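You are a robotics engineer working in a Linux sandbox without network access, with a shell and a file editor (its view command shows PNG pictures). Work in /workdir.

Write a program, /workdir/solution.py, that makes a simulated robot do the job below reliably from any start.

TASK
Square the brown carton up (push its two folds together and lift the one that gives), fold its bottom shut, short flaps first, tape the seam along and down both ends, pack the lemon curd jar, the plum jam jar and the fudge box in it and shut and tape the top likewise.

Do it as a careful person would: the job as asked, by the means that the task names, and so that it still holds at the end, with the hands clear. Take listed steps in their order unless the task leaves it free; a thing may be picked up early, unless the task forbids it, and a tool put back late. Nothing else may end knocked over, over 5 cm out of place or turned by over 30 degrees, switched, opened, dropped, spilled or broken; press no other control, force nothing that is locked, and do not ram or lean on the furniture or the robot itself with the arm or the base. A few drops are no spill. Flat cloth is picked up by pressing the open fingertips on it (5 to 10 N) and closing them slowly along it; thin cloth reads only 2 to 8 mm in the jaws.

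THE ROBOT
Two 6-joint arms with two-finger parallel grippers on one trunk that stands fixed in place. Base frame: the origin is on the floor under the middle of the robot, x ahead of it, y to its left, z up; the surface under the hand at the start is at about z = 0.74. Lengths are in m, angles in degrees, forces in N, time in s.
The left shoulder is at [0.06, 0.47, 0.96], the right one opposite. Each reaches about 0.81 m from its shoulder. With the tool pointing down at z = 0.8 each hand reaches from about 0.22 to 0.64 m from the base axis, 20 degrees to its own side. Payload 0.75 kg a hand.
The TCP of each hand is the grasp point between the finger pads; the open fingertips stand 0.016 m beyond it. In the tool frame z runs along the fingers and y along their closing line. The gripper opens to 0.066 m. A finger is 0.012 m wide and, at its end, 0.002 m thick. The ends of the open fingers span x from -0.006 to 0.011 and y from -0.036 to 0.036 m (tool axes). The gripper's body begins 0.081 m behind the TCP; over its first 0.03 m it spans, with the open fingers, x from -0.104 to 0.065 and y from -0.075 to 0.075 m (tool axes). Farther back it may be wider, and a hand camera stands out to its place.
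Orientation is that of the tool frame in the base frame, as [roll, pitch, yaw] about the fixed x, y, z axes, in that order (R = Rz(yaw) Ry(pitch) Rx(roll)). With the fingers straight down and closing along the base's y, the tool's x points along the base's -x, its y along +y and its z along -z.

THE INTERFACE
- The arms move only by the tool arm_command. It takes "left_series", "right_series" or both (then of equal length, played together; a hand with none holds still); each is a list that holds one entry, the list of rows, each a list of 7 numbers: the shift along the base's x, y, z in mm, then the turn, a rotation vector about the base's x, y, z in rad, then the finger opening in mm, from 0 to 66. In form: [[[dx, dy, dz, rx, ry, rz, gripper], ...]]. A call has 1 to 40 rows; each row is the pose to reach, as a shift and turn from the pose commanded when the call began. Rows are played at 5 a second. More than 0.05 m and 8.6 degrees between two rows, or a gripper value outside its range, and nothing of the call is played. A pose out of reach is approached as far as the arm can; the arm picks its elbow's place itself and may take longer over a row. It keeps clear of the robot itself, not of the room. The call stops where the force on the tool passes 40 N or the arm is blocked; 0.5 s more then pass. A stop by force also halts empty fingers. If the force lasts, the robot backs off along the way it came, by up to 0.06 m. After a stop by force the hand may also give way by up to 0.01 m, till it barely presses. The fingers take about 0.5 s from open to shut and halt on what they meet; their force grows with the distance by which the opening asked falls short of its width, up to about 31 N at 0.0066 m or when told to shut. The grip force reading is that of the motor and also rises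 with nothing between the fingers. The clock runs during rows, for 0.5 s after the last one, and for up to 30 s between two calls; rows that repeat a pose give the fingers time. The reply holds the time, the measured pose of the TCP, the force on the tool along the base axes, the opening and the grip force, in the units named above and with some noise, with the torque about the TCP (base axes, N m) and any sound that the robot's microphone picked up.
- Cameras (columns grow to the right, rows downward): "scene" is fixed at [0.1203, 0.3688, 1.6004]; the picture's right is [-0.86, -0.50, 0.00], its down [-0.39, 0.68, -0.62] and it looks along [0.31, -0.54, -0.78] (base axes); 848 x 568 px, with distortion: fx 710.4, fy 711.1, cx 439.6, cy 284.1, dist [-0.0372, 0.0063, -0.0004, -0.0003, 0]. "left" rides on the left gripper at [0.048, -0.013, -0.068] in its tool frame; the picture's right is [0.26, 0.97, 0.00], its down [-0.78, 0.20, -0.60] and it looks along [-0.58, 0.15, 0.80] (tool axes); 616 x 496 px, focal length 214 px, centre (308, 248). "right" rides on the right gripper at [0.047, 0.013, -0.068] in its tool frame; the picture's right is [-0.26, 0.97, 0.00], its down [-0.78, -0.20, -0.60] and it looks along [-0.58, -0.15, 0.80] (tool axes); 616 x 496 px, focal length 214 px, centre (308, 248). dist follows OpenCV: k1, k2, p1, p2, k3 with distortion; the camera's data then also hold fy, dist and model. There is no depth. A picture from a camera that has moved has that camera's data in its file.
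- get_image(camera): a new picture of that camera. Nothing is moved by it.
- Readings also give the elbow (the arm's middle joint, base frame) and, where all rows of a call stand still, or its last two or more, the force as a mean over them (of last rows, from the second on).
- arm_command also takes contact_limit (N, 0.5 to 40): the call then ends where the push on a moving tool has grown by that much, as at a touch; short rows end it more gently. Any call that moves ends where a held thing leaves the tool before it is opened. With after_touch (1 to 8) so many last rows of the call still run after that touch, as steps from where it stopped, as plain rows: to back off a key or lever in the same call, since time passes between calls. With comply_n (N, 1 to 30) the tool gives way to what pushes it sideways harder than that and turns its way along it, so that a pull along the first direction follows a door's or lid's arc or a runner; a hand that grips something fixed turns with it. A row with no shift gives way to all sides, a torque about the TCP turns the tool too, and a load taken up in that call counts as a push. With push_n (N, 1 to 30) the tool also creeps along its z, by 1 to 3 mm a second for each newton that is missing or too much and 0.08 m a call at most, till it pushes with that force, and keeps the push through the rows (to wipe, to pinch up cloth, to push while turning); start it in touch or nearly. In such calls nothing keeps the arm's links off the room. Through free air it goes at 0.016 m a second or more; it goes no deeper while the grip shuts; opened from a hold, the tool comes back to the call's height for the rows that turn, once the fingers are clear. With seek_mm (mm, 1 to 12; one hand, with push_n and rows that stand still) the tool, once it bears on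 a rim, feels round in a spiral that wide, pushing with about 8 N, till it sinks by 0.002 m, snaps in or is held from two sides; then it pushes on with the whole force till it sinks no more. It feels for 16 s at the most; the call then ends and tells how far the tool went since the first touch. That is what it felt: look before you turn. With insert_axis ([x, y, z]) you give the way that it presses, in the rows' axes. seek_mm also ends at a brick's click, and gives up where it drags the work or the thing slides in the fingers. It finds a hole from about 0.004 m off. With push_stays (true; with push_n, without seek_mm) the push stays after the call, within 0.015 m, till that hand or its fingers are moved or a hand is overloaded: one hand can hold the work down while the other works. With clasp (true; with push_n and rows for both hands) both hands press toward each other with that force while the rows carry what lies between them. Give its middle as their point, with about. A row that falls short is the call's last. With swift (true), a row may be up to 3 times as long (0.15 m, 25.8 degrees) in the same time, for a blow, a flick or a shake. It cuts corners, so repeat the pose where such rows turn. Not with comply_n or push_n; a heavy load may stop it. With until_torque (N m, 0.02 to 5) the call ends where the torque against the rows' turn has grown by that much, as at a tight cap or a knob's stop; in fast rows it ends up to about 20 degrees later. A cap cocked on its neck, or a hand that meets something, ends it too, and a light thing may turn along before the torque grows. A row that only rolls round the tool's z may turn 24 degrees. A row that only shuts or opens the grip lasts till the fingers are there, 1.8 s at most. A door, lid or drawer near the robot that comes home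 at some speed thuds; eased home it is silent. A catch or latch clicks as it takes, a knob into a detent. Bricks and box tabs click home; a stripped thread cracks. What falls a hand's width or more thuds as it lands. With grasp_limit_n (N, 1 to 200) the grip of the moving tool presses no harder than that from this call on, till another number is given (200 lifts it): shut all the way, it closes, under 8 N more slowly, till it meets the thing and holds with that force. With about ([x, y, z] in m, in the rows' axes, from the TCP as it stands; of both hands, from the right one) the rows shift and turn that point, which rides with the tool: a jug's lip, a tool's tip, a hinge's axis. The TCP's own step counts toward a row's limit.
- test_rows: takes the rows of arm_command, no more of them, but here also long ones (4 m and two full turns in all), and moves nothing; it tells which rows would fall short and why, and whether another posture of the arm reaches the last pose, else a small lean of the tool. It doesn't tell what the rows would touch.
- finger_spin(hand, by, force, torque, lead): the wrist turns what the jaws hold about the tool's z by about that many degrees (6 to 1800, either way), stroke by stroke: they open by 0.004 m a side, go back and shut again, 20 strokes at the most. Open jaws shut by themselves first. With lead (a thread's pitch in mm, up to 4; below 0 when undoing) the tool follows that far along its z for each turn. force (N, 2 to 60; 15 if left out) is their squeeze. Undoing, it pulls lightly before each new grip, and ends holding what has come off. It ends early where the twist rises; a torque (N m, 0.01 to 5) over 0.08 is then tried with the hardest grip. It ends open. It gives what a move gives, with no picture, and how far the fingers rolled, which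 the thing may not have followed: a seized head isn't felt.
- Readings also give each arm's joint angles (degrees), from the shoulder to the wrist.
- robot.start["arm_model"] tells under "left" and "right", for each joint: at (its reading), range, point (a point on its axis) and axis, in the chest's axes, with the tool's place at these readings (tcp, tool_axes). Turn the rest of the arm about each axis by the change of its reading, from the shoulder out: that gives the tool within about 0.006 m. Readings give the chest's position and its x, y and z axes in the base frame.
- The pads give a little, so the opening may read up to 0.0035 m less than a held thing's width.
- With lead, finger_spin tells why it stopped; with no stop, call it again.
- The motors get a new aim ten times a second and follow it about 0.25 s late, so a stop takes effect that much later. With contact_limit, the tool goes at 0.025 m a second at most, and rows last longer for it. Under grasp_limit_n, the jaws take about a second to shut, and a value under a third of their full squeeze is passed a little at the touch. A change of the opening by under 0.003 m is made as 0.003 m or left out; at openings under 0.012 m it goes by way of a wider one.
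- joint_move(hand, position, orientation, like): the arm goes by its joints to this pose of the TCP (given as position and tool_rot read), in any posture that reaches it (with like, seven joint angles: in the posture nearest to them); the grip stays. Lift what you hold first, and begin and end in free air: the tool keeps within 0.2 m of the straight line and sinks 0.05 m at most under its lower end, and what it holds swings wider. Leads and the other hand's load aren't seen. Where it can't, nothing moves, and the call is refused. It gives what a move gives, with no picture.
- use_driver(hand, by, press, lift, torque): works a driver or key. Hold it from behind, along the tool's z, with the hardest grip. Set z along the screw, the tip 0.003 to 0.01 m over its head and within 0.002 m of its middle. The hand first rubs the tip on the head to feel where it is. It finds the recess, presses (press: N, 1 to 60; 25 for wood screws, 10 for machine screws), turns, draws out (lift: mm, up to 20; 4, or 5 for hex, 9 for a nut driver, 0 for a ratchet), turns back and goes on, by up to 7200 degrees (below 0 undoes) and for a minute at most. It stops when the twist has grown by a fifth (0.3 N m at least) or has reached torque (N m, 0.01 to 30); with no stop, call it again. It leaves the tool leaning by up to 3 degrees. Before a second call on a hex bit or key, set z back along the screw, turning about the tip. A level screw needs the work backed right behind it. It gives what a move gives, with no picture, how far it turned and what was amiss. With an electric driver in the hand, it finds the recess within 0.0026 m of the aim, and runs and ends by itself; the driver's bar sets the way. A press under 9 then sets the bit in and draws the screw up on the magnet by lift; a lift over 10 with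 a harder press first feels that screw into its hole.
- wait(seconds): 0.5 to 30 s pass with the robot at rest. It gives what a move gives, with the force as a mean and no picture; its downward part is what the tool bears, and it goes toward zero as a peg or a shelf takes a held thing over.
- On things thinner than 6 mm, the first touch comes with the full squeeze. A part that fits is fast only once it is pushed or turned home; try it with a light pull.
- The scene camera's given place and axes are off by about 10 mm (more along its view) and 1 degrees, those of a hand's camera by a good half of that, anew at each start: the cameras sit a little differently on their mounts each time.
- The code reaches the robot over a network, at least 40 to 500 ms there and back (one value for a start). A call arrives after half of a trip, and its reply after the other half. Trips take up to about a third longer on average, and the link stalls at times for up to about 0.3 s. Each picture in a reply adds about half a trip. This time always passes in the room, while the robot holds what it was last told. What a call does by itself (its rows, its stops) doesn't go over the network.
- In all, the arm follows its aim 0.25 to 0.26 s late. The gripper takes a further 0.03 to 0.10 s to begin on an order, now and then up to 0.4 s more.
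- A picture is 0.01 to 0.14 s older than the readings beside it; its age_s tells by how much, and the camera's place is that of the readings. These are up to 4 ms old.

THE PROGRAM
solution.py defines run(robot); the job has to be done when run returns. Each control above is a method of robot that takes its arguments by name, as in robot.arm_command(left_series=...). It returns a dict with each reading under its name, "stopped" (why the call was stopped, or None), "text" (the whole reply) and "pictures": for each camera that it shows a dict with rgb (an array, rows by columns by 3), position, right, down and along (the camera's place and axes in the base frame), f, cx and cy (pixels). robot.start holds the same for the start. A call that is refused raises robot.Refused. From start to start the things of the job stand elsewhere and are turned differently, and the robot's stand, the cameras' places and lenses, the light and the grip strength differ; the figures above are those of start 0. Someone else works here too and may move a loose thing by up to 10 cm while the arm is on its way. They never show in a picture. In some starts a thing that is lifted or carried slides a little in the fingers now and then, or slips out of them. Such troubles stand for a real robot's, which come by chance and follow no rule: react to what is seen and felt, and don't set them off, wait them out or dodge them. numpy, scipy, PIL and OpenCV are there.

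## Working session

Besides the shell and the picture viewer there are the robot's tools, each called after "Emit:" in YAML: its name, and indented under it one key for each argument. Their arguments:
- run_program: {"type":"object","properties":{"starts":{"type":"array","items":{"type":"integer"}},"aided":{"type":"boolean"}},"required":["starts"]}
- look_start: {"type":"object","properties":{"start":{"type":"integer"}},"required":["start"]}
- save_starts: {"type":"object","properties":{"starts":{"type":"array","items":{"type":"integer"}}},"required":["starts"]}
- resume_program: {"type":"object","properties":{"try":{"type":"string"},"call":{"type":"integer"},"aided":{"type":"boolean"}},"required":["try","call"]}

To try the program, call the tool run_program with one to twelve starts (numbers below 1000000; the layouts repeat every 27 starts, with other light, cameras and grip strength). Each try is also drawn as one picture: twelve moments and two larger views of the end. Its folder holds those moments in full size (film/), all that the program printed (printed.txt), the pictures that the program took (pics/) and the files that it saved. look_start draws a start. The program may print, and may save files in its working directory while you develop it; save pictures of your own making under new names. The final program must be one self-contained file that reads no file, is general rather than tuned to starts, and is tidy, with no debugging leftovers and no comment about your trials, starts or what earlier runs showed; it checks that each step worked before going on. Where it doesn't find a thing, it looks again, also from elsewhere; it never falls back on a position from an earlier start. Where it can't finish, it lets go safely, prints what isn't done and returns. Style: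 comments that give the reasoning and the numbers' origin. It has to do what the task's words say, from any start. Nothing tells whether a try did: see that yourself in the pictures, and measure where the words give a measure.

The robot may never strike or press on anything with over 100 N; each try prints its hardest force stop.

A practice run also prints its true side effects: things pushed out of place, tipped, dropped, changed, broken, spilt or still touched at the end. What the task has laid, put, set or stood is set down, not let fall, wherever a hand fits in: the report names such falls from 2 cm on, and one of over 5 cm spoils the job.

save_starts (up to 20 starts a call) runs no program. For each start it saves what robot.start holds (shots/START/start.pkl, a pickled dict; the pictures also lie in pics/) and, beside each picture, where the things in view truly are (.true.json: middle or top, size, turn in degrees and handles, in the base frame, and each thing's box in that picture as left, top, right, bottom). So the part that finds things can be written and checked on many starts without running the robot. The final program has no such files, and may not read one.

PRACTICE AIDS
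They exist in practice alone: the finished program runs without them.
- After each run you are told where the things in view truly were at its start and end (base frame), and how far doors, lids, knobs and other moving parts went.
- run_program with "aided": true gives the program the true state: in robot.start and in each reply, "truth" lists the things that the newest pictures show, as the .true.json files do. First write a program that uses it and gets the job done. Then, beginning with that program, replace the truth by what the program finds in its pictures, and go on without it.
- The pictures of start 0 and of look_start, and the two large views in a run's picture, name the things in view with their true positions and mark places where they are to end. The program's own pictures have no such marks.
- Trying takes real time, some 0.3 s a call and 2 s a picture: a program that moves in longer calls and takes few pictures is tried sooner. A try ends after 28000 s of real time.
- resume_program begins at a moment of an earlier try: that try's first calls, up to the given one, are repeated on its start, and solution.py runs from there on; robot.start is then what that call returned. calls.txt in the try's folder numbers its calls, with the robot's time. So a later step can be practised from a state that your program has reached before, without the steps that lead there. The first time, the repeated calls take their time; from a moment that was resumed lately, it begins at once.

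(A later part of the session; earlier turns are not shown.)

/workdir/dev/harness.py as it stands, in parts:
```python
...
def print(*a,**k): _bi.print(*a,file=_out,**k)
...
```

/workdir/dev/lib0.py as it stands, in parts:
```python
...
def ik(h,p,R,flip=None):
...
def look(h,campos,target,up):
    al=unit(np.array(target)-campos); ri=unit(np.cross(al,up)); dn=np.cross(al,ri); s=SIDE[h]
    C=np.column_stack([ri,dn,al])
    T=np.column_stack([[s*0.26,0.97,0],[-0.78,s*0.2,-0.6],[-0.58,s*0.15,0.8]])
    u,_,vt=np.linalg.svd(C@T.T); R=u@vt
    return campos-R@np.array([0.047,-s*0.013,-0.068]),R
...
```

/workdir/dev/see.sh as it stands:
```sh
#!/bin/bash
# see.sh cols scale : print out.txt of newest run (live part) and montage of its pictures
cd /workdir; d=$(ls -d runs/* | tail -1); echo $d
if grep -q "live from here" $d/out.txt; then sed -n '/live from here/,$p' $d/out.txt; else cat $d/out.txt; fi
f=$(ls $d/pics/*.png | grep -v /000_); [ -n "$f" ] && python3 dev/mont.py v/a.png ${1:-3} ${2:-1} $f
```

```bash
cd /workdir; cat dev/f1.py; cat dev/e5.py
```

```text
VERB=True
PSI=-25; SPOT=np.array([0.39,-0.085,0])
def box(b,z=0):
    c,u=tube(b); c[2]=z; u=u*np.sign(u[0]); return c,u,np.cross(Z,u)
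def turn(b):
    c,u=tube(b); n=np.cross(Z,u)
    p=c-0.0767*n; p[2]=0.935; R=frame(-Z,-n); W=[]
    for f in np.linspace(0,1,12):
        Q=rot(Z,f*(3+PSI+np.degrees(np.arctan2(n[0],n[1])))); q=c+(SPOT-c)*f+Q@(p-c); q[2]=p[2]; W.append((q,Q@R))
    e=np.radians(40); L=frame([0,-np.cos(e),-np.sin(e)],[-1,0,0])
    b.grip['right']=40
    jgo(b,left=ik('left',np.array([0.38,0.15,1.05]),L,False),right=plan('right',[(p+0.085*Z,R)]+W,qnow(b,'right')))
    b.go(right=(p,R,40),v=0.1); b.go(right=(None,R,0),hold=2)
    b.go(right=W,v=0.1,w=30); brief(b,'turned'); b.pic('scene'); b.take(b.r.wait(seconds=0.5))
def press(c,u,s,hh,el,x,g=50,F=0,Fz=0):
    d=-np.cross(Z,u); H=c-0.0767*d; e=np.radians(el)
    z=d*np.cos(e)-Z*np.sin(e); X=d*np.sin(e)+Z*np.cos(e); R=np.column_stack([X,np.cross(z,X),z])
    return loaded('left',H+s*d+hh*Z+x*u-R@[-0.006,0,0.016],R,F*d-Fz*Z)+(g,)
GX=-0.05; GY=-0.0174; RG=np.array([0.141,-0.050,0]); GW=5
def tool_on(c,gx,tilt):
    gy=np.cross(Z,gx); t=np.radians(tilt)
    return c+GX*gx+GY*gy,frame(-Z*np.cos(t)+gx*np.sin(t),-gy)
def fetch(b):
    G=T(b.last,'red tape gun'); a=np.radians(G['yaw']); gx=np.array([np.cos(a),np.sin(a),0]); c=np.array(G['centre']); c[2]=0.765
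    gun.home=c,gx
    p,R=tool_on(c,gx,28)
    jgo(b,right=ik('right',p+0.12*Z,R,False))
    b.go(right=(p+0.04*Z,R,50))
    for i in range(2): b.go(right=(b.cmd['right'][0]+p-b.pose('right')[0],R,50),v=0.05)
    b.go(right=(None,R,0),hold=2); b.pic('right'); info(b,'shut')
    b.go(right=[(p+0.06*Z,R),(p+0.3*Z,R)],v=0.1); b.pic('right'); b.take(b.r.wait(seconds=0.5)); info(b,'lift',True)
def roll(c,u,x,z,lean,Fu=0,Fz=0):
    P=c+x*u+z*Z; G=gunR(-u,lean); p,R=gunpose(P,-u,lean)
    F=Fu*u+Fz*Z; M=np.cross(P-p,F)+np.cross(P-G@RG-p,GW*Z)
    R=rot(G[:,2],np.degrees(M@G[:,2]/14))@R
    return loaded('right',p,R,F+GW*Z,M)
def rel(b,c,u,tag):
    r=b.last; p,R=b.pose('right'); g=gun_truth(b,R@gun.R); A=np.array([u,np.cross(Z,u),Z]); c2,u2,n2=box(b,c[2]); A2=np.array([u2,n2,Z])
    o=f"[{b.n}] {tag} est {np.round(A@(p+R@(gun.p+gun.R@RG)-c)*1000)} "
    if g: o+=f"true {np.round(A2@(g[0]+g[1]@RG-c2)*1000)} lean {np.degrees(np.arctan2(g[1][:,0]@u2,-g[1][2,0])):.0f} roll {np.degrees(np.arcsin(g[1][2,2])):.0f} yaw {np.degrees(np.arcsin(g[1][:,2]@u2)):.0f} slip {np.round(Rot.from_matrix((R@gun.R).T@g[1]).as_rotvec(degrees=True))}"
    print(o,f"M {A@r['right_moment']@[0,1,0]:.2f} w={r['right_gripper_width']*1000:.1f} LF {r['left_wrist_force'][2]:.0f} box {np.round(A@(c2-c)*1000)[:2]} {np.degrees(np.arcsin(u2@A[1])):.0f} q6={r['right_joint angles'][5]:.0f}",*[l for l in r['text'].split('\n') if l.startswith('heard')])
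def tape(b,top,x0=-0.04):
    c,u,n=box(b,top)
    b.go(left=press(c,u,0.097,0,24,x0,Fz=15))
    A=roll(c-0.10*n,u,0.145,0.0,10)
    jgo(b,right=ik('right',*A,False))
    b.go(right=roll(c,u,0.145,-0.05,10),v=0.1)
    b.pic('scene'); b.pic('left'); b.take(b.r.wait(seconds=0.5)); info(b,'upright',True); c,u,n=box(b,top)
    def step(*a): b.go(right=roll(c,u,*a),v=0.04); rel(b,c,u,a)
    step(0.125,-0.052,10); step(0.119,-0.052,10,-3.5); step(0.119,-0.04,10,-3.5,2)
    step(0.119,-0.02,10,-1.5,2); step(0.119,0.0,10,-1.5,2); step(0.119,0.018,12,-1.5,0); b.pic('scene')
    step(0.102,0.018,15); step(0.1,0.0125,15,-1,-4)
    step(0.04,0.0125,25,-2.5,-4); step(0.04,0.0125,25,0,-3); b.pic('left')
    b.go(left=[press(c,u,0.095,0.02,24,x0),press(c,u,0.02,0.02,24,x0),press(c,u,0.02,0,24,x0,Fz=14)],v=0.08); rel(b,c,u,'aside')
    c,u,n=box(b,top)
    step(-0.02,0.0125,38,-2.5,-4); step(-0.09,0.0125,55,-2.5,-4); step(-0.112,0.0125,58,-2.5,-4)
    step(-0.125,-0.008,58); step(-0.119,-0.008,58,4,-2); step(-0.119,-0.03,58,4,-3); step(-0.119,-0.055,58,4,-3); b.pic('scene')
    for l in (44,38,33): step(-0.12,-0.055,l,1,0)
    step(-0.16,-0.02,45); step(-0.2,0.06,45); b.pic('scene')
def putback(b):
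    c,gx=gun.home; G=np.column_stack([gx,np.cross(Z,gx),Z]); R=G@gun.R.T; p=c+0.004*Z-R@gun.p
    jgo(b,right=ik('right',p+0.25*Z,R,False)); info(b,'over')
    b.go(right=(p+0.03*Z,R),v=0.1); info(b,'near'); 
    b.go(right=(p-0.008*Z,R),v=0.03); info(b,'down')
    b.go(right=(None,None,45),hold=2); b.go(right=(p+0.15*Z,R),v=0.1); b.pic('right'); b.take(b.r.wait(seconds=0.5)); print(thing(b,'red tape gun'),gun.home)
def ends(b,top):
    c,u,n=box(b,top)
    b.go(right=roll(c-0.2*n,u,-0.05,0.1,30))
    p,R=b.cmd['left']; b.go(left=[(p+0.06*Z,R),(p+0.08*n+0.12*Z,R)])
    L=look('left',c-0.22*u+0.06*n+0.06*Z,c-0.107*u-0.02*Z,Z); print(ik('left',*L,False))
    jgo(b,left=ik('left',*L,False)); b.pic('left')
def run(robot):
    b=Bot(robot); square(b); flip1(b); shorts(b); turn(b); longs(b); fetch(b); tape(b,0.9145); ends(b,0.9145); putback(b)
def farlook(b,top):
    c,u,n=box(b,top)
    L=look('right',c+0.19*u-0.05*n+0.05*Z,c+0.107*u-0.03*Z,u-n); print(ik('right',*L,False))
    b.go(right=(b.cmd['right'][0]+0.12*Z,None)); jgo(b,right=ik('right',*L,False)); b.pic('right')
_r1=run
def run(robot):
    b=Bot(robot); square(b); flip1(b); shorts(b); turn(b); longs(b); fetch(b); tape(b,0.9145); ends(b,0.9145); putback(b); farlook(b,0.9145)
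GX=-0.050; GY=-0.0174
RG=np.array([0.141,-0.050,0])
class Gun: pass
gun=Gun(); gun.R=rot([0,1,0],-54)@np.diag([1,-1,-1.]); gun.p=gun.R@[-GX,-GY,0]
def gunR(s,lean):
    gx=-Z*np.cos(np.radians(lean))-s*np.sin(np.radians(lean)); gz=np.cross(Z,s)
    return np.column_stack([gx,np.cross(gz,gx),gz])
def gunpose(P,s,lean):
    G=gunR(s,lean); R=G@gun.R.T; return P-G@RG-R@gun.p,R
def info(b,tag,cal=False):
    r=b.last; p,R=b.pose('right'); g=gun_truth(b,R@gun.R)
    o=f"[{b.n}] {tag} t={r['time']} e={np.round((p-b.cmd['right'][0])*1000)} er={np.round(Rot.from_matrix(R@b.cmd['right'][1].T).as_rotvec(degrees=True))} F={np.round(r['right_wrist_force'])} M={r['right_moment']} w={r['right_gripper_width']*1000:.1f} Lz={r['left_position'][2]} LF={np.round(r['left_wrist_force'])} roller est {np.round((p+R@(gun.p+gun.R@RG))*1000)}"
    if g:
        c,G=g; o+=f" true {np.round((c+G@RG)*1000)} slip {np.round(Rot.from_matrix((R@gun.R).T@G).as_rotvec(degrees=True))}"
        if cal: gun.R=R.T@G; gun.p=R.T@(c-p); o+=f' CAL {gun.p} {Rot.from_matrix(gun.R@np.diag([1,-1,-1.])).as_rotvec(degrees=True)}'
    extra=[l for l in r['text'].split('\n') if l and not l.startswith(("left","right","time","chest","stops so far"))]
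    print(o,state(r),*extra)
    for t in b.last.get('truth',[]):
        if 'tape' in t['name'] and t['name']!='red tape gun': print('      ',t)
def fetch(b):
    G=T(b.last,'red tape gun')
    g=np.array(G['centre']); a=np.radians(G['yaw']); gx=np.array([np.cos(a),np.sin(a),0]); gy=np.cross(Z,gx)
    R=frame(-Z,-gy); p=g+GX*gx+GY*gy; p[2]=0.766
    jgo(b,right=ik('right',p+0.12*Z,R,False))
    b.go(right=(p+0.04*Z,R,50))
    for i in range(2): b.go(right=(b.cmd['right'][0]+p-b.pose('right')[0],R,50),v=0.05)
    b.go(right=(None,R,0),hold=2); b.pic('right'); info(b,'shut')
    b.go(right=[(p+0.19*(np.sin(a)*Z+(1-np.cos(a))*gx),R) for a in np.radians([15,30,45,56])]+[(p+0.08*gx+0.28*Z,R)],v=0.1); info(b,'lift')
    b.take(b.r.wait(seconds=1)); info(b,'lift')
def run5(robot):
    b=Bot(robot)
    fetch(b)
    L=look('left',np.array([0.37,-0.03,0.87]),[0.37,-0.25,0.85],-Z)
    s=np.array([-1.,0,0]); P=np.array([0.46,-0.27,0.7515+0.0125])
    A=gunpose(P+0.08*Z,s,20); print(ik('right',*A))
    b.go(right=jpath('right',ik('right',*b.cmd['right']),ik('right',*A)),left=jpath('left',qnow(b,'left'),ik('left',*L)),w=42)
    b.pic('left'); b.pic('right'); b.take(b.r.wait(seconds=0.5)); info(b,'upright',True)
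    L=look('left',np.array([0.37,0.10,0.87]),[0.37,-0.12,0.85],-Z)
    P=np.array([0.385,-0.105,0.761])
    b.go(left=L,right=gunpose(P+0.06*Z,s,10))
    for lean,d in ((10,1),(45,1),(62,1),(45,-1),(-30,-1)):
        b.go(right=gunpose(P+0.04*Z,s,lean),v=0.1); info(b,f'over {lean}')
        b.go(right=gunpose(P-0.015*Z,s,lean),v=0.05,hold=5); info(b,f'press {lean}')
        b.pic('left')
        b.go(right=gunpose(P-0.015*Z+0.05*s*d,s,lean),v=0.05); info(b,f'along {lean}')
        b.go(right=gunpose(P+0.04*Z+0.05*s*d,s,lean),v=0.05); info(b,f'up {lean}')
        b.pic('left')
```

```bash
cd /workdir; cat dev/e3.py dev/e6.py dev/e7.py dev/e8.py
```

```text
Z=np.array([0,0,1.])
def alpha(b):
    for n in ('left','right'):
        t=T(b.last,f'brown carton {n} wall')
        if t: return t['now']
    return 180-T(b.last,'brown carton back wall')['now']
def square(b):
    C=T(b.last,'brown carton'); c=np.array(C['centre']); a=np.radians(C['yaw'])
    u=np.array([np.cos(a),np.sin(a),0]); n=np.cross(Z,u); c[2]=0.74
    LF=c-0.105*u; H=c+0.105*u; RF=H+0.15*u
    th=np.radians(38)
    RL=frame(u*np.sin(th)-Z*np.cos(th),-Z)
    RR=frame(-u*np.sin(th)-Z*np.cos(th),Z)
    tipL=RL@[0.003,0,0.016]; tipR=RR@[0.003,0,0.016]
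    pl=LF-0.012*u-tipL; pr=RF+0.016*u-tipR
    b.go(left=[(pl+0.15*Z,RL,0),(pl+0.03*Z,RL)],right=[(pr+0.15*Z,RR,0),(pr+0.03*Z,RR)]); brief(b,'above')
    b.go(left=(pl-0.002*Z,RL),right=(pr-0.006*Z,RR),v=0.03); brief(b,f'down')
    zl=b.pose('left')[0][2]; zr=b.pose('right')[0][2]
    b.pic('scene')
    pl[2]=zl+0.0007; pr[2]=zr+0.0062
    def servo(tl,tr,k=3):
        for i in range(k):
            b.go(left=(b.cmd['left'][0]+(tl-b.pose('left')[0]),RL),right=(b.cmd['right'][0]+(tr-b.pose('right')[0]),RR),v=0.03)
    servo(pl+0.002*Z,pr+0.002*Z,2)
    pl=pl+0.010*u; pr=pr-0.012*u
    servo(pl,pr)
    ol=b.cmd['left'][0]-b.pose('left')[0]; orr=b.cmd['right'][0]-b.pose('right')[0]
    for F,up in ((8,0),(8,0.02),(11,0.02),(14,0.02),(17,0.02),(19,0.02)):
        b.go(left=loaded('left',pl+ol*Z,RL,F*u),right=loaded('right',pr+orr*Z+up*Z,RR,-F*u),v=0.03); brief(b,f'F {F} {up}')
        if alpha(b)>4: break
    arc=lambda al: pr+0.15*(u*(np.cos(np.radians(al))-1)+Z*np.sin(np.radians(al)))
    for al,F in ((15,11),(30,8),(45,6),(60,5),(75,4),(86,3)):
        t=arc(al)
        b.go(left=loaded('left',pl,RL,F*u),right=loaded('right',t,RR,-F*unit(t-pl)),v=0.05); brief(b,f'al {al}')
    b.go(left=loaded('left',pl,RL,2*u),right=loaded('right',t,RR,-4*Z-3*u),v=0.05); brief(b,f'press')
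    b.go(left=[(pl-0.02*u+0.01*Z,RL)],v=0.03); brief(b,f'left off')
    b.go(left=[(pl-0.04*u+0.1*Z,RL),(pl-0.15*u+0.25*Z,RL)]); brief(b,f'left off')
    for al in (95,105):
        t=arc(al); b.go(right=loaded('right',t,RR,-4*unit(t-arc(0)+0.15*u)-2*u),v=0.05); brief(b,f'al {al}')
    for al in (115,125,135,143,150):
        t=arc(al); b.go(right=loaded('right',t,RR,-7*Z-1.5*u),v=0.05); brief(b,f'al {al}')
    b.pic('scene')
    b.go(right=[(arc(al)+0.01*Z,RR) for al in (135,120,105,90)]+[(arc(80)+0.03*Z,RR),(arc(70)+0.1*Z,RR)],v=0.05); brief(b,'off')
    b.pic('scene')
def run0(robot):
    b=Bot(robot); square(b)
def clasp_pose(c,u,m,half,tilt,gap=0):
    """tools on the end walls; m: carton axis along which tool +x lies; tilt toward m"""
    out={}
    for h in SIDE:
        d=u*SIDE[h]; b_=np.radians(tilt)
        z=d*np.cos(b_)+m*np.sin(b_); x=m*np.cos(b_)-d*np.sin(b_); R=np.column_stack([x,np.cross(z,x),z])
        edge=0.0025-0.0085*np.clip(tilt/8,-1,1)
        out[h]=(c-d*(half+gap)-R@[edge,0,0.016],R)
    return out
def squeeze(P,u,F):
    return {h:loaded(h,*P[h],F*u*SIDE[h]) for h in P}
def flip1(b):
    C=T(b.last,'brown carton'); c=np.array(C['centre']); a=np.radians(C['yaw'])
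    u=np.array([np.cos(a),np.sin(a),0]); c[2]=0.74+0.10; n=np.cross(Z,u); F=6; c=c-0.022*n
    P=clasp_pose(c,u,-n,0.1085,0,0.02)
    Q={h:ik(h,P[h][0]+0.10*Z-0.02*u*SIDE[h],P[h][1],False) for h in P}; print(Q)
    b.grip=dict(left=66,right=66); jgo(b,**Q); brief(b,'over'); print(qnow(b,'left'),qnow(b,'right'))
    b.go(**P); brief(b,'beside')
    P=clasp_pose(c,u,-n,0.1085,0); b.go(**P,v=0.05); brief(b,'touch')
    b.go(**squeeze(P,u,F),v=0.05); brief(b,'squeeze')
    b.go(**squeeze(clasp_pose(c+0.04*Z,u,-n,0.1085,0),u,F),v=0.05); brief(b,'lift')
    c1=np.array([0.42,-0.08,0.74+0.195]); u1=np.array([0,-1.,0]); n=np.cross(Z,u1)
    b.go(**squeeze(clasp_pose(c1,u1,-n,0.1085,0),u1,F),v=0.08); brief(b,'lift')
    W=[squeeze(clasp_pose(c1,u1,rot([0,1,0],a)@-n,0.1085,0),u1,F) for a in range(6,91,6)]
    b.go(**{h:[w[h] for w in W] for h in SIDE}); brief(b,'turned')
    b.pic('scene'); m=Z
    c1[2]=0.74+0.1465+0.01
    b.go(**squeeze(clasp_pose(c1,u1,m,0.1085,0),u1,F),v=0.05); brief(b,'down')
    c1[2]=0.74+0.1465-0.005
    b.go(**squeeze(clasp_pose(c1,u1,m,0.1085,0),u1,F),v=0.05); brief(b,'down')
    b.go(**clasp_pose(c1,u1,m,0.1085,0,0.02),v=0.05); brief(b,'release')
    b.go(**clasp_pose(c1+0.16*Z,u1,m,0.1085,0,0.06),v=0.1); brief(b,'up')
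    b.pic('scene'); b.take(b.r.wait(seconds=0.5))
def run(robot):
    b=Bot(robot); square(b); flip1(b); b.truth(sub='wall')
def way(f,L): 
    W=[f(*x) for x in L]; return {h:[w[h] for w in W] for h in W[0]}
def shorts(b):
    c,u=tube(b); print('tube',c,u); n=np.cross(Z,u)
    def pt(s,hh,g=66,F=0,Fz=0):
        o={}
        for h in SIDE:
            d=u*SIDE[h]; H=c-0.105*d; H[2]=0.909
            R=frame(-Z+0.18*d+0.15*n,-u); k=R[:,1]*np.sign(R[:,1]@d)
            o[h]=loaded(h,H+s*d+hh*Z+(0.01-0.005*SIDE[h])*n-k*(g/2000)-R@[0.0025,0,0.016],R,F*d-Fz*Z)+(g,)
        return o
    P=pt(-0.05,0.07); b.grip=dict(left=66,right=66)
    jgo(b,**{h:ik(h,P[h][0],P[h][1],False) for h in P}); brief(b,'over')
    b.go(**pt(-0.025,0.055),v=0.08)
    L=[]
    for a,r in ((0,0.055),(15,0.055),(30,0.055),(50,0.055),(70,0.052),(90,0.045)):
        a=np.radians(a); M=0.14*min(1,a/0.3)
        L.append((r*np.sin(a),r*np.cos(a)+0.002,66,M/r*np.cos(a)+1.5*np.cos(a),(M/r+2)*np.sin(a)))
    b.go(**way(pt,L),v=0.06); brief(b,'fold')
    b.go(**pt(0.042,-0.028,60,0,6),v=0.06); brief(b,'down')
    for s,g in ((0.03,40),(0.02,26),(0.014,19),(0.01,14)):
        b.go(**pt(s,-0.028,g,0,6),v=0.03,hold=1); brief(b,f'squeeze {g}'); print('    ff',b.last['left_finger_force'],b.last['right_finger_force'])
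    b.pic('scene')
    b.go(**pt(0.04,-0.022,60,0,4),v=0.08); brief(b,'open')
    b.go(**way(pt,((0.04,0.04),(-0.03,0.11))),v=0.15); brief(b,'off')
    b.pic('scene')
def yaw90(b,goal):
    c,u=tube(b); n=np.cross(Z,u); print('tube',c,u)
    p=c-0.0767*n; p[2]=0.972; R=frame(-Z,-n)
    W=[]
    for f in np.linspace(0,1,12):
        Q=rot(Z,f*np.degrees(np.arctan2(n[0],n[1]))); cc=c+(goal-c)*f; q=cc+Q@(p-c); q[2]=p[2]; W.append((q,Q@R))
    jgo(b,left=(np.array([0.33,0.2,1.05]),DOWN),right=plan('right',[(p+0.05*Z,R)]+W,qnow(b,'right'))); brief(b,'over')
    b.go(right=(p+0.05*Z,R,40),v=0.1)
    b.go(right=(p,R,40),v=0.1); brief(b,'down')
    b.go(right=(b.cmd['right'][0]+p-b.pose('right')[0],R,0),hold=2); brief(b,'shut')
    d=b.cmd['right'][0]-p
    b.go(right=[(q+d,Q) for q,Q in W],v=0.1,w=30); brief(b,'turned')
    b.go(right=(None,None,40),hold=2); b.go(right=(W[-1][0]+0.07*Z,None)); brief(b,'off'); b.pic('scene')
def run(robot):
    b=Bot(robot); square(b); flip1(b); shorts(b)
def yaw90(b,goal):
    c,u=tube(b); n=np.cross(Z,u); print('tube',c,u)
    p=c-0.0767*n; p[2]=0.935; R=frame(-Z,-n)
    W=[]
    for f in np.linspace(0,1,12):
        Q=rot(Z,f*(4+np.degrees(np.arctan2(n[0],n[1])))); cc=c+(goal-c)*f; q=cc+Q@(p-c); q[2]=p[2]; W.append((q,Q@R))
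    e=np.radians(40); L=frame([0,-np.cos(e),-np.sin(e)],[-1,0,0])
    b.grip['right']=40
    jgo(b,left=ik('left',np.array([0.38,0.13,1.05]),L,False),right=plan('right',[(p+0.085*Z,R)]+W,qnow(b,'right'))); brief(b,'over')
    b.go(right=(p,R,40),v=0.1); brief(b,'down')
    b.go(right=(None,R,0),hold=2); brief(b,'shut')
    d=b.cmd['right'][0]-p
    b.go(right=[(q+d,Q) for q,Q in W],v=0.1,w=30); brief(b,'turned'); b.pic('scene'); b.take(b.r.wait(seconds=0.5))
def longs(b,top=0.9125):
    c,u=tube(b); print('tube',c,u); u=u*np.sign(u[0]); n=np.cross(Z,u); c[2]=top
    def pt(s,hh,el,x,g=50,F=0,Fz=0):
        d=-n; H=c-0.0767*d; e=np.radians(el)
        z=d*np.cos(e)-Z*np.sin(e); X=d*np.sin(e)+Z*np.cos(e); R=np.column_stack([X,np.cross(z,X),z])
        return loaded('left',H+s*d+hh*Z+x*u-R@[-0.006,0,0.016],R,F*d-Fz*Z)+(g,)
    def rt(s,hh,x,F=0,Fz=0,el=50):
        d=n; H=c-0.0767*d; e=np.radians(el); R=frame(d*np.cos(e)-Z*np.sin(e),d)
        return loaded('right',H+s*d+hh*Z+x*u-R@[0.0025,0.033,0.016],R,F*d-Fz*Z)+(66,)
    def arc(rs):
        L=[(-0.025,0.06,0,0)]
        for a,r in zip((0,20,45,70,90),rs):
            a=np.radians(a); M=0.22*min(1,a/0.3)
            L.append((r*np.sin(a),r*np.cos(a)+0.002,(M/r+1)*np.cos(a),(M/r+2)*np.sin(a)))
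        return L
    x=-0.04
    b.go(right=(None,None,30),hold=1); p,R=b.cmd['right']
    b.go(right=[(p+0.085*Z,R),(p+0.10*Z-0.05*n,R)]); 
    p=c+0.0767*n+x*u+0.025*Z; R=frame(-Z+0.6*u,-n); b.grip.update(left=40,right=66)
    print(ik('left',p+0.08*Z-0.03*u,R,False),qnow(b,'left'))
    jgo(b,left=ik('left',p+0.08*Z-0.03*u,R,False),right=ik('right',*rt(-0.05,0.08,x)[:2],False)); brief(b,'over')
    b.go(left=(p,R,40),v=0.1); b.go(left=(p,R,0),hold=1); brief(b,'clamp')
    b.go(right=[rt(s,hh,x,F,Fz) for s,hh,F,Fz in arc((0.058,0.058,0.058,0.051,0.05))],v=0.08); brief(b,'right flap')
    b.pic('scene')
    b.go(left=(None,None,30),hold=1); p,R=b.cmd['left']
    b.go(left=[(p+0.08*Z-0.03*u,R),(p+0.09*Z+0.05*n-0.03*u,R)]); 
    b.grip['left']=50
    jgo(b,left=ik('left',*pt(-0.05,0.08,35,x)[:2],False)); brief(b,'let go')
    b.go(left=[pt(s,hh,35,x,50,F,Fz) for s,hh,F,Fz in arc((0.058,)*5)],v=0.08); brief(b,'left flap')
    b.pic('scene'); b.pic('left')
    b.go(left=[pt(0.06,0.008,28,x,Fz=3),pt(0.097,0.008,24,x,Fz=3)],v=0.08); brief(b,'across')
    b.go(left=pt(0.097,0.002,24,x,Fz=8),v=0.08); brief(b,'press')
    b.go(right=[rt(0.02,0.03,x),rt(-0.06,0.11,x)]); brief(b,'off')
    b.pic('scene'); b.pic('left'); b.pic('right'); b.take(b.r.wait(seconds=0.5))
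    return pt
def run(robot):
    b=Bot(robot); square(b); flip1(b); shorts(b); yaw90(b,np.array([0.385,-0.11,0])); longs(b)
```

```bash
cd /workdir; cat dev/harness.py; cat dev/mont.py; ls runs | tail -8; ls runs/049_start11; sed -n 1,200p runs/049_start11/calls.txt | tail -45
```

```text
# ---------------- practice harness (not part of the final program) ----------------
import pickle as _pk, builtins as _bi, traceback as _tb, os as _os
_out=open('out.txt','w',buffering=1)
def print(*a,**k): _bi.print(*a,file=_out,**k)
def _pack(r):
    r=dict(r)
    if 'pictures' in r: r['pictures']={c:dict(p,rgb=cv2.imencode('.png',p['rgb'],[cv2.IMWRITE_PNG_COMPRESSION,1])[1]) for c,p in r['pictures'].items()}
    return r
def _unpack(r):
    r=dict(r)
    if 'pictures' in r: r['pictures']={c:dict(p,rgb=cv2.imdecode(p['rgb'],1)) for c,p in r['pictures'].items()}
    return r
def _load(d):
    L=[]
    with open(d+'/rec.pkl','rb') as f:
        while True:
            try: L.append(_pk.load(f))
            except EOFError: return L
def _same(a,b):
    if isinstance(a,dict): return a.keys()==b.keys() and all(_same(a[k],b[k]) for k in a)
    if isinstance(a,(str,bool)) or a is None: return a==b
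    return np.shape(a)==np.shape(b) and np.allclose(a,b,atol=0.05)
class _Rec:
    def __init__(s,robot,resume):
        s.r=robot; s.Refused=robot.Refused; s.f=open('rec.pkl','wb'); s.n=0; s.old=[]
        s.start=robot.start
        if resume:
            s.old=_load('/workdir/runs/'+resume[0])[:resume[1]+1]; s.start=_unpack(s.old[0][2])
        _pk.dump(('start',{},_pack(s.start)),s.f)
    def __getattr__(s,name):
        def call(**kw):
            s.n+=1
            if s.n<len(s.old):
                nm,k,r=s.old[s.n]
                if nm!=name: raise RuntimeError(f'replay differs at call {s.n}: {nm} / {name}')
                if not _same(k,kw): print(f'!! replay args differ at call {s.n}')
                _pk.dump((nm,k,r),s.f); s.f.flush()
                if s.n==len(s.old)-1: print('======== live from here')
                return _unpack(r)
            try: r=getattr(s.r,name)(**kw)
            except s.Refused as e:
                s.n-=1; print('REFUSED',name,e); raise
            _pk.dump((name,kw,_pack(r)),s.f); s.f.flush()
            return r
        return call
_run=run
def run(robot):
    global REC
    REC=_Rec(robot,RESUME)
    try: _run(REC)
    except Exception: print(_tb.format_exc()); _bi.print(_tb.format_exc()[-600:])
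import sys,cv2,numpy as np
def mont(files,out,cols=3,scale=1.0,crop=None,labels=None):
    ims=[]
    for i,f in enumerate(files):
        im=cv2.imread(f) if isinstance(f,str) else f
        if crop: im=im[crop[1]:crop[3],crop[0]:crop[2]]
        im=cv2.resize(im,None,fx=scale,fy=scale,interpolation=cv2.INTER_AREA if scale<1 else cv2.INTER_CUBIC)
        t=labels[i] if labels else (f[-24:] if isinstance(f,str) else str(i))
        cv2.putText(im,t,(4,16),0,0.5,(0,255,255),1)
        ims.append(im)
    h=max(i.shape[0] for i in ims);w=max(i.shape[1] for i in ims)
    rows=(len(ims)+cols-1)//cols
    o=np.zeros((rows*h,cols*w,3),np.uint8)
    for i,im in enumerate(ims):
        o[i//cols*h:i//cols*h+im.shape[0],i%cols*w:i%cols*w+im.shape[1]]=im
    cv2.imwrite(out,o)
if __name__=='__main__':
    out=sys.argv[1];cols=int(sys.argv[2]);sc=float(sys.argv[3])
    mont(sys.argv[4:],out,cols,sc)
043_start11
044_start11
045_start11
046_start11
047_start11
048_start11
049_start11
050_start11
calls.txt
film
film.png
log.pkl
out.txt
pics
printed.txt
rec.pkl
solution.py
94 157.0 s arm_command
95 161.8 s arm_command
96 163.7 s arm_command
97 163.7 s get_image
98 163.9 s get_image
99 165.0 s wait
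100 166.2 s arm_command
101 168.1 s arm_command
102 169.3 s arm_command
103 170.7 s arm_command
104 171.9 s arm_command
105 172.9 s arm_command
106 173.0 s get_image
107 174.2 s arm_command
108 175.4 s arm_command
109 178.6 s arm_command
110 179.6 s arm_command
111 179.7 s get_image
112 183.3 s arm_command
113 186.9 s arm_command
114 190.7 s arm_command
115 192.1 s arm_command
116 193.1 s arm_command
117 194.3 s arm_command
118 195.7 s arm_command
119 197.0 s arm_command
120 197.1 s get_image
121 199.0 s arm_command
122 200.2 s arm_command
123 201.3 s arm_command
124 204.3 s arm_command
125 207.3 s arm_command
126 207.4 s get_image
127 209.7 s arm_command
128 211.2 s arm_command
129 219.8 s arm_command
130 221.2 s arm_command
131 221.3 s get_image
132 227.5 s arm_command
133 230.3 s arm_command
134 232.3 s arm_command
135 233.7 s arm_command
136 235.8 s arm_command
137 235.9 s get_image
138 237.0 s wait
```

View /workdir/start0/pics/000_scene.png

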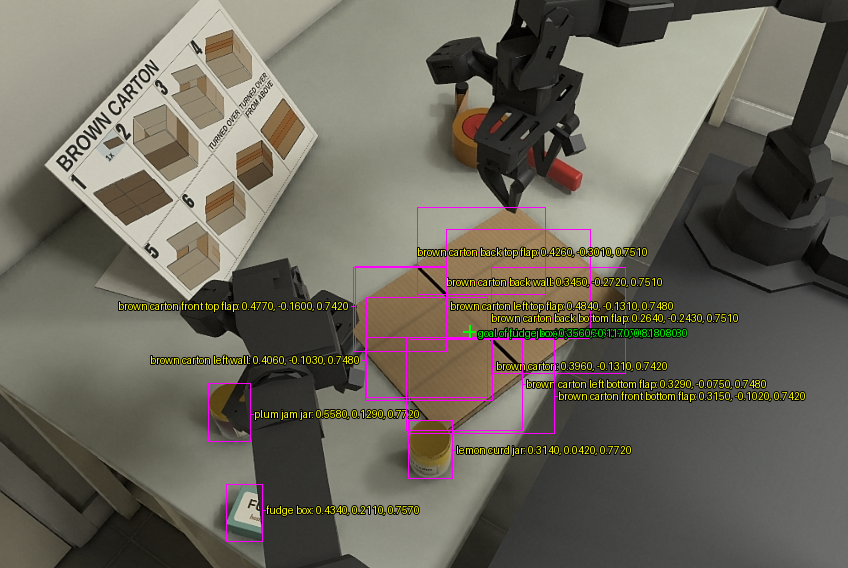

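```bash
cd /workdir; python3 - <<'E'
exec(open('dev/lib0.py').read())
c=np.array([0.39,-0.085,0.9145]); a=np.radians(-25); u=np.array([np.cos(a),np.sin(a),0]); n=np.cross(Z,u)
for du,dn,dz in ((0.17,-0.10,0.04),(0.19,-0.12,0.03),(0.17,-0.06,0.08),(0.2,-0.15,0.0)):
  for nm,up in (('Z',Z),('-Z',-Z),('u',u),('-u',-u)):
    L=look('right',c+du*u+dn*n+dz*Z,c+0.107*u-0.03*Z,up); print(du,dn,dz,nm,L[0],ik('right',*L,False))
E
```

```text
0.17 -0.1 0.04 Z [ 0.4921 -0.1753  0.9133] [12.0679 48.6115  0.     88.9392 97.73   91.2343 27.5598]
0.17 -0.1 0.04 -Z [ 0.4935 -0.1768  0.9105] [ 26.0922  31.3606   0.      76.1216  23.3371  66.7018 -94.0806]
0.17 -0.1 0.04 u [ 0.4945 -0.1758  0.9119] [ 25.6836  18.2438   0.     113.8644 100.1593  23.0037 131.0753]
0.17 -0.1 0.04 -u [ 0.4911 -0.1763  0.9118] [ 15.1776  63.1691   0.      42.3064  66.9787 111.8587  -6.1538]
0.19 -0.12 0.03 Z [ 0.4978 -0.1973  0.9142] [  9.8977  53.8638   0.      84.4236  99.8856 100.5345  27.8865]
0.19 -0.12 0.03 -Z [ 0.4992 -0.1983  0.9112] [  20.4986   30.9834    0.       79.2502   33.153    67.2428 -106.3468]
0.19 -0.12 0.03 u [ 0.5002 -0.1974  0.9128] [ 18.7797  20.7067   0.     115.7657 107.6605  37.6954 119.9358]
0.19 -0.12 0.03 -u [ 0.4968 -0.1981  0.9125] [ 13.061   68.3922   0.      35.0077  71.2796 118.5582 -10.7217]
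0.17 -0.06 0.08 Z [ 0.4988 -0.1619  0.9299] [14.1506 46.8207  0.     71.0599 73.4963 89.2589 46.5598]
0.17 -0.06 0.08 -Z [ 0.5008 -0.1639  0.9279] [ 34.2025  39.3719   0.      55.6684   1.5553  84.6391 -92.0506]
0.17 -0.06 0.08 u [ 0.5015 -0.1627  0.9285] [  32.6107   20.9541    0.       92.1063    9.8517   37.7401 -140.7576]
0.17 -0.06 0.08 -u [ 0.4981 -0.1631  0.9292] None
0.2 -0.15 0.0 Z [ 0.4975 -0.2234  0.9021] [  8.6953  60.4046   0.      84.3189 107.9186 110.7782  23.4229]
0.2 -0.15 0.0 -Z [ 0.4987 -0.2238  0.8989] [  13.5283   30.7151    0.       87.9188   48.9114   65.3201 -121.0748]
0.2 -0.15 0.0 u [ 0.4998 -0.2233  0.9009] [ 12.9272  27.9982   0.     120.8475 123.8092  58.8889 100.1927]
0.2 -0.15 0.0 -u [ 0.4964 -0.2238  0.9001] [ 10.042   67.864    0.      42.1898  72.871  119.3885 -30.0352]
```

```bash
cd /workdir; python3 - <<'E'
s=open('dev/f1.py').read()
s=s.replace("L=look('right',c+0.19*u-0.05*n+0.05*Z,c+0.107*u-0.03*Z,u-n)","L=look('right',c+0.21*u-0.12*n+0.04*Z,c+0.107*u-0.03*Z,-Z)")
open('dev/f1.py','w').write(s)
E
bash dev/mk.sh "dev/lib0.py dev/e3.py dev/e6.py dev/e7.py dev/e8.py dev/e5.py dev/f1.py" 049_start11 138
```

```text
(no output)
```

Emit:
resume_program:
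  try: "049_start11"
  call: 138
  aided: true

```text
start 11: the program ran to its end; ended at 242 s after 3 calls; force stops 0; side effects: none; picture: runs/051_start11/film.png
truly, at the start (base frame, m): brown carton middle [0.494, -0.057, 0.742], turned -88.0 degrees; lemon curd jar middle [0.336, 0.157, 0.772], turned 67.0 degrees; brown carton inside top [0.452, -0.058, 0.818], turned -88.0 degrees; plum jam jar middle [0.69, 0.217, 0.772], turned 40.0 degrees; fudge box middle [0.558, 0.223, 0.757], turned 90.0 degrees; brown carton left bottom flap middle [0.411, -0.029, 0.748], turned to 0.0 degrees (shut 90.0, open 0.0); brown carton front bottom flap middle [0.408, -0.06, 0.742], turned to 0.0 degrees (shut 90.0, open 0.0); brown carton back bottom flap middle [0.413, -0.209, 0.751], turned to 0.0 degrees (shut 90.0, open 0.0); brown carton left wall middle [0.493, -0.027, 0.748], turned to 2.0 degrees (shut 90.0, open 0.0); brown carton right bottom flap middle [0.418, -0.239, 0.744], turned to -0.0 degrees (shut 90.0, open 0.0); brown carton back wall middle [0.499, -0.207, 0.751], turned to 178.0 degrees (shut 90.0, open 0.0); brown carton left top flap middle [0.576, -0.024, 0.748], turned to 0.0 degrees (shut 90.0, open 0.0); brown carton right wall middle [0.5, -0.237, 0.744], turned to 2.0 degrees (shut 90.0, open 0.0); brown carton front top flap middle [0.581, -0.054, 0.742], turned to 0.0 degrees (shut 90.0, open 0.0); brown carton back top flap middle [0.586, -0.204, 0.751], turned to 0.0 degrees (shut 90.0, open 0.0)
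truly, at the end (base frame, m): brown carton middle [0.382, -0.147, 0.864], turned -21.0 degrees; brown carton inside top [0.409, -0.075, 0.906], turned -21.0 degrees; plum jam jar middle [0.69, 0.217, 0.772], turned 40.0 degrees; fudge box middle [0.558, 0.223, 0.757], turned 90.0 degrees; brown carton left wall middle [0.311, -0.037, 0.864], turned to 88.9 degrees (shut 90.0, open 0.0); brown carton left bottom flap middle [0.346, -0.052, 0.904], turned to 96.4 degrees (shut 90.0, open 0.0); brown carton right wall middle [0.51, -0.114, 0.864], turned to 88.9 degrees (shut 90.0, open 0.0); brown carton right bottom flap middle [0.475, -0.1, 0.905], turned to 95.3 degrees (shut 90.0, open 0.0); brown carton right top flap middle [0.51, -0.114, 0.782], turned to -0.0 degrees (shut 90.0, open 0.0); brown carton back bottom flap middle [0.426, -0.04, 0.912], turned to 90.6 degrees (shut 90.0, open 0.0); brown carton left top flap middle [0.311, -0.037, 0.782], turned to -0.0 degrees (shut 90.0, open 0.0); brown carton front bottom flap middle [0.395, -0.111, 0.912], turned to 90.6 degrees (shut 90.0, open 0.0); brown carton back wall middle [0.439, -0.005, 0.864], turned to 91.1 degrees (shut 90.0, open 0.0); brown carton front top flap middle [0.382, -0.147, 0.778], turned to 0.4 degrees (shut 90.0, open 0.0); brown carton back top flap middle [0.439, -0.006, 0.778], turned to 1.7 degrees (shut 90.0, open 0.0); carton leaflet middle [0.812, -0.106, 0.873], turned -85.0 degrees
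truly, parts that move: brown carton left bottom flap turns from 90 (shut) to 0 (open) degrees: 0 at the start, 0 to 96.4 on the way, 96.4 at the end; brown carton front bottom flap turns from 90 (shut) to 0 (open) degrees: 0 at the start, 0 to 90.6 on the way, 90.6 at the end; brown carton back bottom flap turns from 90 (shut) to 0 (open) degrees: 0 at the start, 0 to 90.6 on the way, 90.6 at the end; brown carton left wall turns from 90 (shut) to 0 (open) degrees: 2 at the start, 2 to 88.9 on the way, 88.9 at the end; brown carton right bottom flap turns from 90 (shut) to 0 (open) degrees: -0 at the start, -0 to 95.3 on the way, 95.3 at the end; brown carton back wall turns from 90 (shut) to 0 (open) degrees: 178 at the start, 91.1 to 178 on the way, 91.1 at the end; brown carton left top flap turns from 90 (shut) to 0 (open) degrees: 0 at the start, 0 to 0 on the way, -0 at the end; brown carton right wall turns from 90 (shut) to 0 (open) degrees: 2 at the start, 2 to 88.9 on the way, 88.9 at the end
```

```bash
cd /workdir; bash dev/see.sh 1 1.3
```

```text
runs/051_start11
======== live from here
{'centre': [0.548, -0.471, 0.769], 'yaw': -12.0, 'tilt': 0, 'size': [0.307, 0.125, 0.058], 'handles': [[0.453, -0.468, 0.769]]} (array([ 0.549, -0.487,  0.765]), array([ 0.9744, -0.225 ,  0.    ]))
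[  19.9931   42.8421    0.       55.9744   29.6673   82.1799 -108.7581]
```

View /workdir/v/a.png

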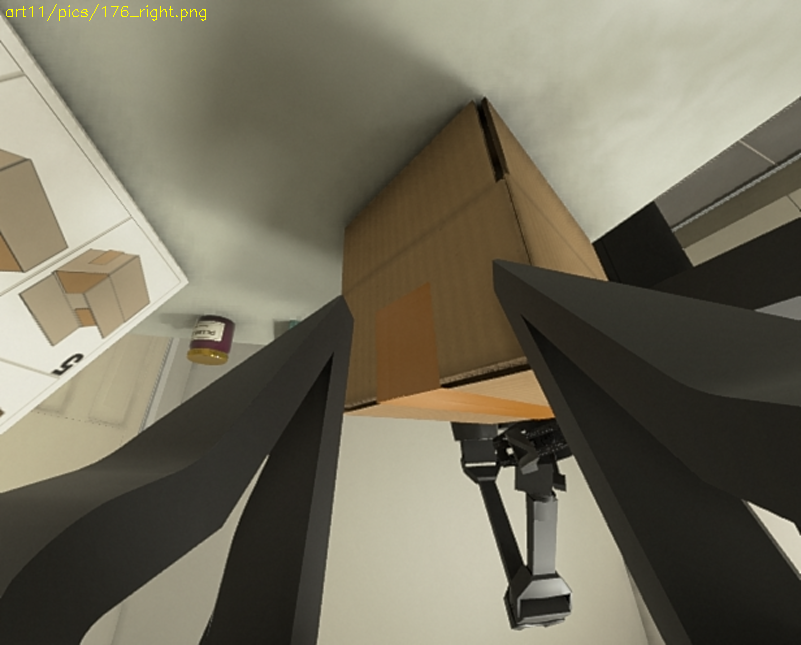

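```bash
cd /workdir; sed -n '/upright/,$p' runs/049_start11/out.txt | cut -c1-230; echo; sed -n '/aside/,$p' runs/048_start11/out.txt | cut -c1-230
```

```text
[99] upright t=165.0 e=[  1.   0. -10.] er=[-0.  2.  1.] F=[-6. -4. -4.] M=[-0.09, 0.23, 0.07] w=21.8 Lz=0.9193 LF=[-4.  4. 24.] roller est [ 552. -129.  873.] true [ 557. -131.  867.] slip [-0. -1.  3.] CAL [ 0.0416 -0.0158  0.03
======== live from here
[100] (0.125, -0.052, 10) est [134.   6. -54.] true [132.   6. -54.] lean 10 roll -0 yaw -1 slip [ 2. -0. -1.] M -0.03 w=21.8 LF 23 box [0. 0.] 0 q6=50
[101] (0.119, -0.052, 10, -3.5) est [113.   3. -57.] true [120.   4. -58.] lean 8 roll -1 yaw -1 slip [0. 1. 2.] M -1.03 w=22.0 LF 24 box [0. 0.] 0 q6=52
[102] (0.119, -0.04, 10, -3.5, 2) est [109.   3. -43.] true [122.   7. -44.] lean 9 roll -2 yaw -3 slip [2. 1. 4.] M -0.81 w=22.0 LF 24 box [0. 0.] 0 q6=54 heard: rip
[103] (0.119, -0.02, 10, -1.5, 2) est [112.   6. -26.] true [121.  10. -27.] lean 9 roll -2 yaw -2 slip [2. 1. 2.] M -0.18 w=22.0 LF 23 box [-0.  0.] 0 q6=56
[104] (0.119, 0.0, 10, -1.5, 2) est [112.   8.   1.] true [121.  14.  -1.] lean 10 roll -3 yaw -5 slip [5. 1. 2.] M -0.11 w=22.0 LF 23 box [-0.  0.] 0 q6=59
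[105] (0.119, 0.018, 12, -1.5, 0) est [110.   7.   8.] true [117.  11.   7.] lean 10 roll -2 yaw -3 slip [3. 1. 2.] M -0.10 w=21.8 LF 24 box [-0.  0.] 0 q6=61
[107] (0.102, 0.018, 15) est [109.   7.  13.] true [112.  11.  12.] lean 15 roll -2 yaw 0 slip [1. 1. 0.] M 0.32 w=21.8 LF 23 box [-0.  0.] 0 q6=54
[108] (0.1, 0.0125, 15, -1, -4) est [112.  -3.   4.] true [116.   3.   3.] lean 15 roll -1 yaw -1 slip [2. 2. 1.] M -0.45 w=21.8 LF 24 box [0. 0.] 0 q6=54 heard: rip
[109] (0.04, 0.0125, 25, -2.5, -4) est [18. 10.  8.] true [36.  9. 11.] lean 24 roll -1 yaw -1 slip [ 1. -0.  4.] M -0.16 w=22.2 LF 23 box [-2.  0.] 0 q6=43 heard: rip
[110] (0.04, 0.0125, 25, 0, -3) est [39.  6.  9.] true [47.  7. 12.] lean 25 roll -1 yaw -1 slip [2. 0. 1.] M 0.21 w=21.8 LF 23 box [-2.  0.] 0 q6=41
[112] aside est [40.  6.  9.] true [47.  7. 12.] lean 25 roll -1 yaw -1 slip [ 2. -0.  1.] M 0.19 w=21.8 LF 21 box [-2.  0.] 0 q6=41
[113] (-0.02, 0.0125, 38, -2.5, -4) est [-44.  10.   5.] true [-37.  13.  12.] lean 34 roll -3 yaw -1 slip [2. 1. 2.] M -0.22 w=21.8 LF 20 box [-1.  1.] 0 q6=42 heard: rip, rip, rip
[114] (-0.09, 0.0125, 55, -2.5, -4) est [-122.    5.  -10.] true [-120.   12.   -1.] lean 47 roll -5 yaw -1 slip [2. 1. 1.] M 0.29 w=21.8 LF 20 box [-1.  1.] 0 q6=58 heard: rip
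[115] (-0.112, 0.0125, 58, -2.5, -4) est [-141.    3.  -14.] true [-140.   12.   -3.] lean 50 roll -5 yaw 0 slip [2. 2. 1.] M 0.49 w=21.8 LF 22 box [-1.  1.] 0 q6=62
[116] (-0.125, -0.008, 58) est [-118.    4.    5.] true [-119.   14.   16.] lean 60 roll -4 yaw 1 slip [3. 2. 1.] M 0.51 w=21.8 LF 21 box [-1.  1.] 0 q6=66
[117] (-0.119, -0.008, 58, 4, -2) est [-92.  -1.  10.] true [-94.   9.  21.] lean 62 roll -2 yaw 0 slip [3. 2. 0.] M 0.53 w=21.8 LF 21 box [-1.  1.] 0 q6=66
[118] (-0.119, -0.03, 58, 4, -3) est [-87.  -1.  -1.] true [-89.   8.  11.] lean 65 roll -1 yaw 1 slip [3. 2. 1.] M -0.45 w=21.8 LF 21 box [-1.  1.] 0 q6=66 heard: rip
[119] (-0.119, -0.055, 58, 4, -3) est [-81.   1. -13.] true [-77.  13.  11.] lean 72 roll 0 yaw 3 slip [3. 2. 5.] M -1.14 w=22.4 LF 20 box [-1.  1.] 0 q6=65
[121] (-0.12, -0.055, 44, 1, 0) est [-85.   9. -15.] true [-72.  14.  11.] lean 61 roll 0 yaw 4 slip [3. 1. 7.] M -1.49 w=23.1 LF 21 box [-0.  4.] 0 q6=54
[122] (-0.12, -0.055, 38, 1, 0) est [-85.  12. -13.] true [-69.  14.  11.] lean 55 roll -0 yaw 5 slip [2. 1. 7.] M -1.52 w=23.1 LF 20 box [-1.  5.] 0 q6=48 heard: rip
[123] (-0.12, -0.055, 33, 1, 0) est [-85.  13. -11.] true [-65.  13.  11.] lean 50 roll -0 yaw 5 slip [ 2. -0.  7.] M -1.63 w=23.1 LF 20 box [-1.  5.] 0 q6=44
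[124] (-0.16, -0.02, 45) est [-150.    3.  -10.] true [-151.    5.   -0.] lean 47 roll -2 yaw -0 slip [3. 0. 0.] M 0.44 w=21.8 LF 21 box [-0.  2.] 0 q6=60 heard: rip
[125] (-0.2, 0.06, 45) est [-189.    5.   71.] true [-188.    5.   81.] lean 47 roll -3 yaw -1 slip [ 4. -0. -0.] M 0.29 w=21.8 LF 20 box [-0.  2.] 0 q6=72 heard: snap
[  75.0577   30.1464    0.      125.9517 -152.7418   73.3236  -25.4435]
[132] over t=227.5 e=[-0.  2.  1.] er=[ 0.  2. -1.] F=[-1.  0.  1.] M=[0.08, 0.47, -0.13] w=21.8 Lz=0.9295 LF=[ 0. -3. -5.] roller est [ 674. -568. 1011.] true [ 672. -564. 1003.] slip [-0.  4. -1.] C[0.382, -0.147, 0.864] yaw-21.
[133] near t=230.3 e=[-2.  1.  1.] er=[-0.  3. -0.] F=[ 1.  1. -1.] M=[0.09, 0.49, -0.01] w=21.8 Lz=0.9298 LF=[ 1. -4. -4.] roller est [ 673. -566.  791.] true [ 677. -551.  791.] slip [-3.  2.  1.] C[0.382, -0.147, 0.864] yaw-21.
[134] down t=232.3 e=[-3.  1.  3.] er=[-1.  2.  0.] F=[-6. -0.  7.] M=[-0.05, 0.36, -0.03] w=21.8 Lz=0.93 LF=[ 0. -3. -4.] roller est [ 672. -565.  758.] true [ 675. -550.  769.] slip [ 1. -2.  0.] C[0.382, -0.147, 0.864] yaw-21.0
{'centre': [0.548, -0.471, 0.769], 'yaw': -12.0, 'tilt': 0, 'size': [0.307, 0.125, 0.058], 'handles': [[0.453, -0.468, 0.769]]} (array([ 0.549, -0.487,  0.765]), array([ 0.9744, -0.225 ,  0.    ]))

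[113] aside est [39.  5.  9.] true [44.  7. 12.] lean 25 roll -0 yaw -0 slip [ 1. -0.  1.] M 0.15 w=21.8 LF 25 box [ 0. -3.] 0 q6=42
[114] (-0.02, 0.0125, 38, -5, -6) est [-70.  19.   4.] true [-59.  14.  12.] lean 30 roll -3 yaw -2 slip [ 1. -1.  3.] M -0.74 w=22.0 LF 24 box [-0.  1.] 0 q6=40 heard: rip, rip, rip
[115] (-0.09, 0.0125, 55, -5, -6) est [-157.    6.  -32.] true [-156.   13.  -24.] lean 39 roll -7 yaw -4 slip [3. 1. 0.] M 0.47 w=21.8 LF 24 box [-0.  1.] 0 q6=56 heard: rip
[116] (-0.107, 0.0125, 58, -4, -6) est [-160.    4.  -32.] true [-159.   11.  -23.] lean 44 roll -7 yaw -3 slip [4. 1. 0.] M 0.49 w=21.8 LF 24 box [-0.  1.] 0 q6=60
[117] (-0.115, 0.009, 58, 0, -7) est [-142.   -2.  -28.] true [-141.    5.  -18.] lean 48 roll -5 yaw -3 slip [3. 1. 0.] M 0.53 w=21.8 LF 24 box [-0.  1.] 0 q6=62
[118] (-0.119, 0.0, 58, 5, -6) est [-116.   -6.  -16.] true [-122.    0.  -11.] lean 53 roll -3 yaw -3 slip [ 3.  1. -2.] M 1.11 w=22.0 LF 23 box [-1.  2.] 0 q6=65
[119] (-0.119, -0.02, 58, 6, -5) est [-111.   -2.  -16.] true [-122.   -1.  -16.] lean 55 roll -3 yaw -3 slip [ 5. -1. -4.] M 0.85 w=22.4 LF 24 box [0. 3.] 0 q6=65 heard: rip
[120] (-0.119, -0.04, 58, 6, -5) est [-110.   -2.  -36.] true [-122.   -1.  -35.] lean 55 roll -3 yaw -3 slip [ 5. -1. -4.] M 0.79 w=22.4 LF 23 box [0. 3.] 0 q6=64 heard: rip
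[121] (-0.119, -0.055, 58, 6, -5) est [-109.   -2.  -50.] true [-123.   -1.  -51.] lean 55 roll -3 yaw -3 slip [ 5. -1. -4.] M 0.81 w=22.4 LF 24 box [0. 3.] 0 q6=64 heard: rip
[123] (-0.12, -0.055, 50, 1, 0) est [-110.    2.  -52.] true [-122.   -1.  -51.] lean 49 roll -1 yaw -2 slip [ 4. -1. -4.] M 0.47 w=22.4 LF 24 box [-0.  3.] 0 q6=58
[124] (-0.12, -0.055, 44, 1, 0) est [-112.    4.  -51.] true [-123.    2.  -49.] lean 43 roll -1 yaw -2 slip [ 4. -1. -4.] M 0.43 w=22.4 LF 24 box [-0.  3.] 0 q6=52
[125] (-0.12, -0.055, 38, 1, 0) est [-114.    3.  -52.] true [-125.   -1.  -50.] lean 37 roll -0 yaw -2 slip [ 3. -1. -4.] M 0.41 w=22.4 LF 24 box [-0.  3.] 0 q6=48 heard: snap
[126] (-0.16, -0.02, 45) est [-151.    2.  -12.] true [-162.    1.  -10.] lean 43 roll -2 yaw -2 slip [ 4. -1. -4.] M 0.52 w=22.4 LF 25 box [-0.  3.] 0 q6=60
[127] (-0.2, 0.06, 45) est [-189.    4.   71.] true [-197.   -0.   73.] lean 44 roll -2 yaw -2 slip [ 5. -1. -3.] M 0.33 w=22.4 LF 24 box [-0.  3.] 0 q6=72
[  74.8321   30.3927    0.      125.2975 -152.9161   72.9185  -25.5526]
```

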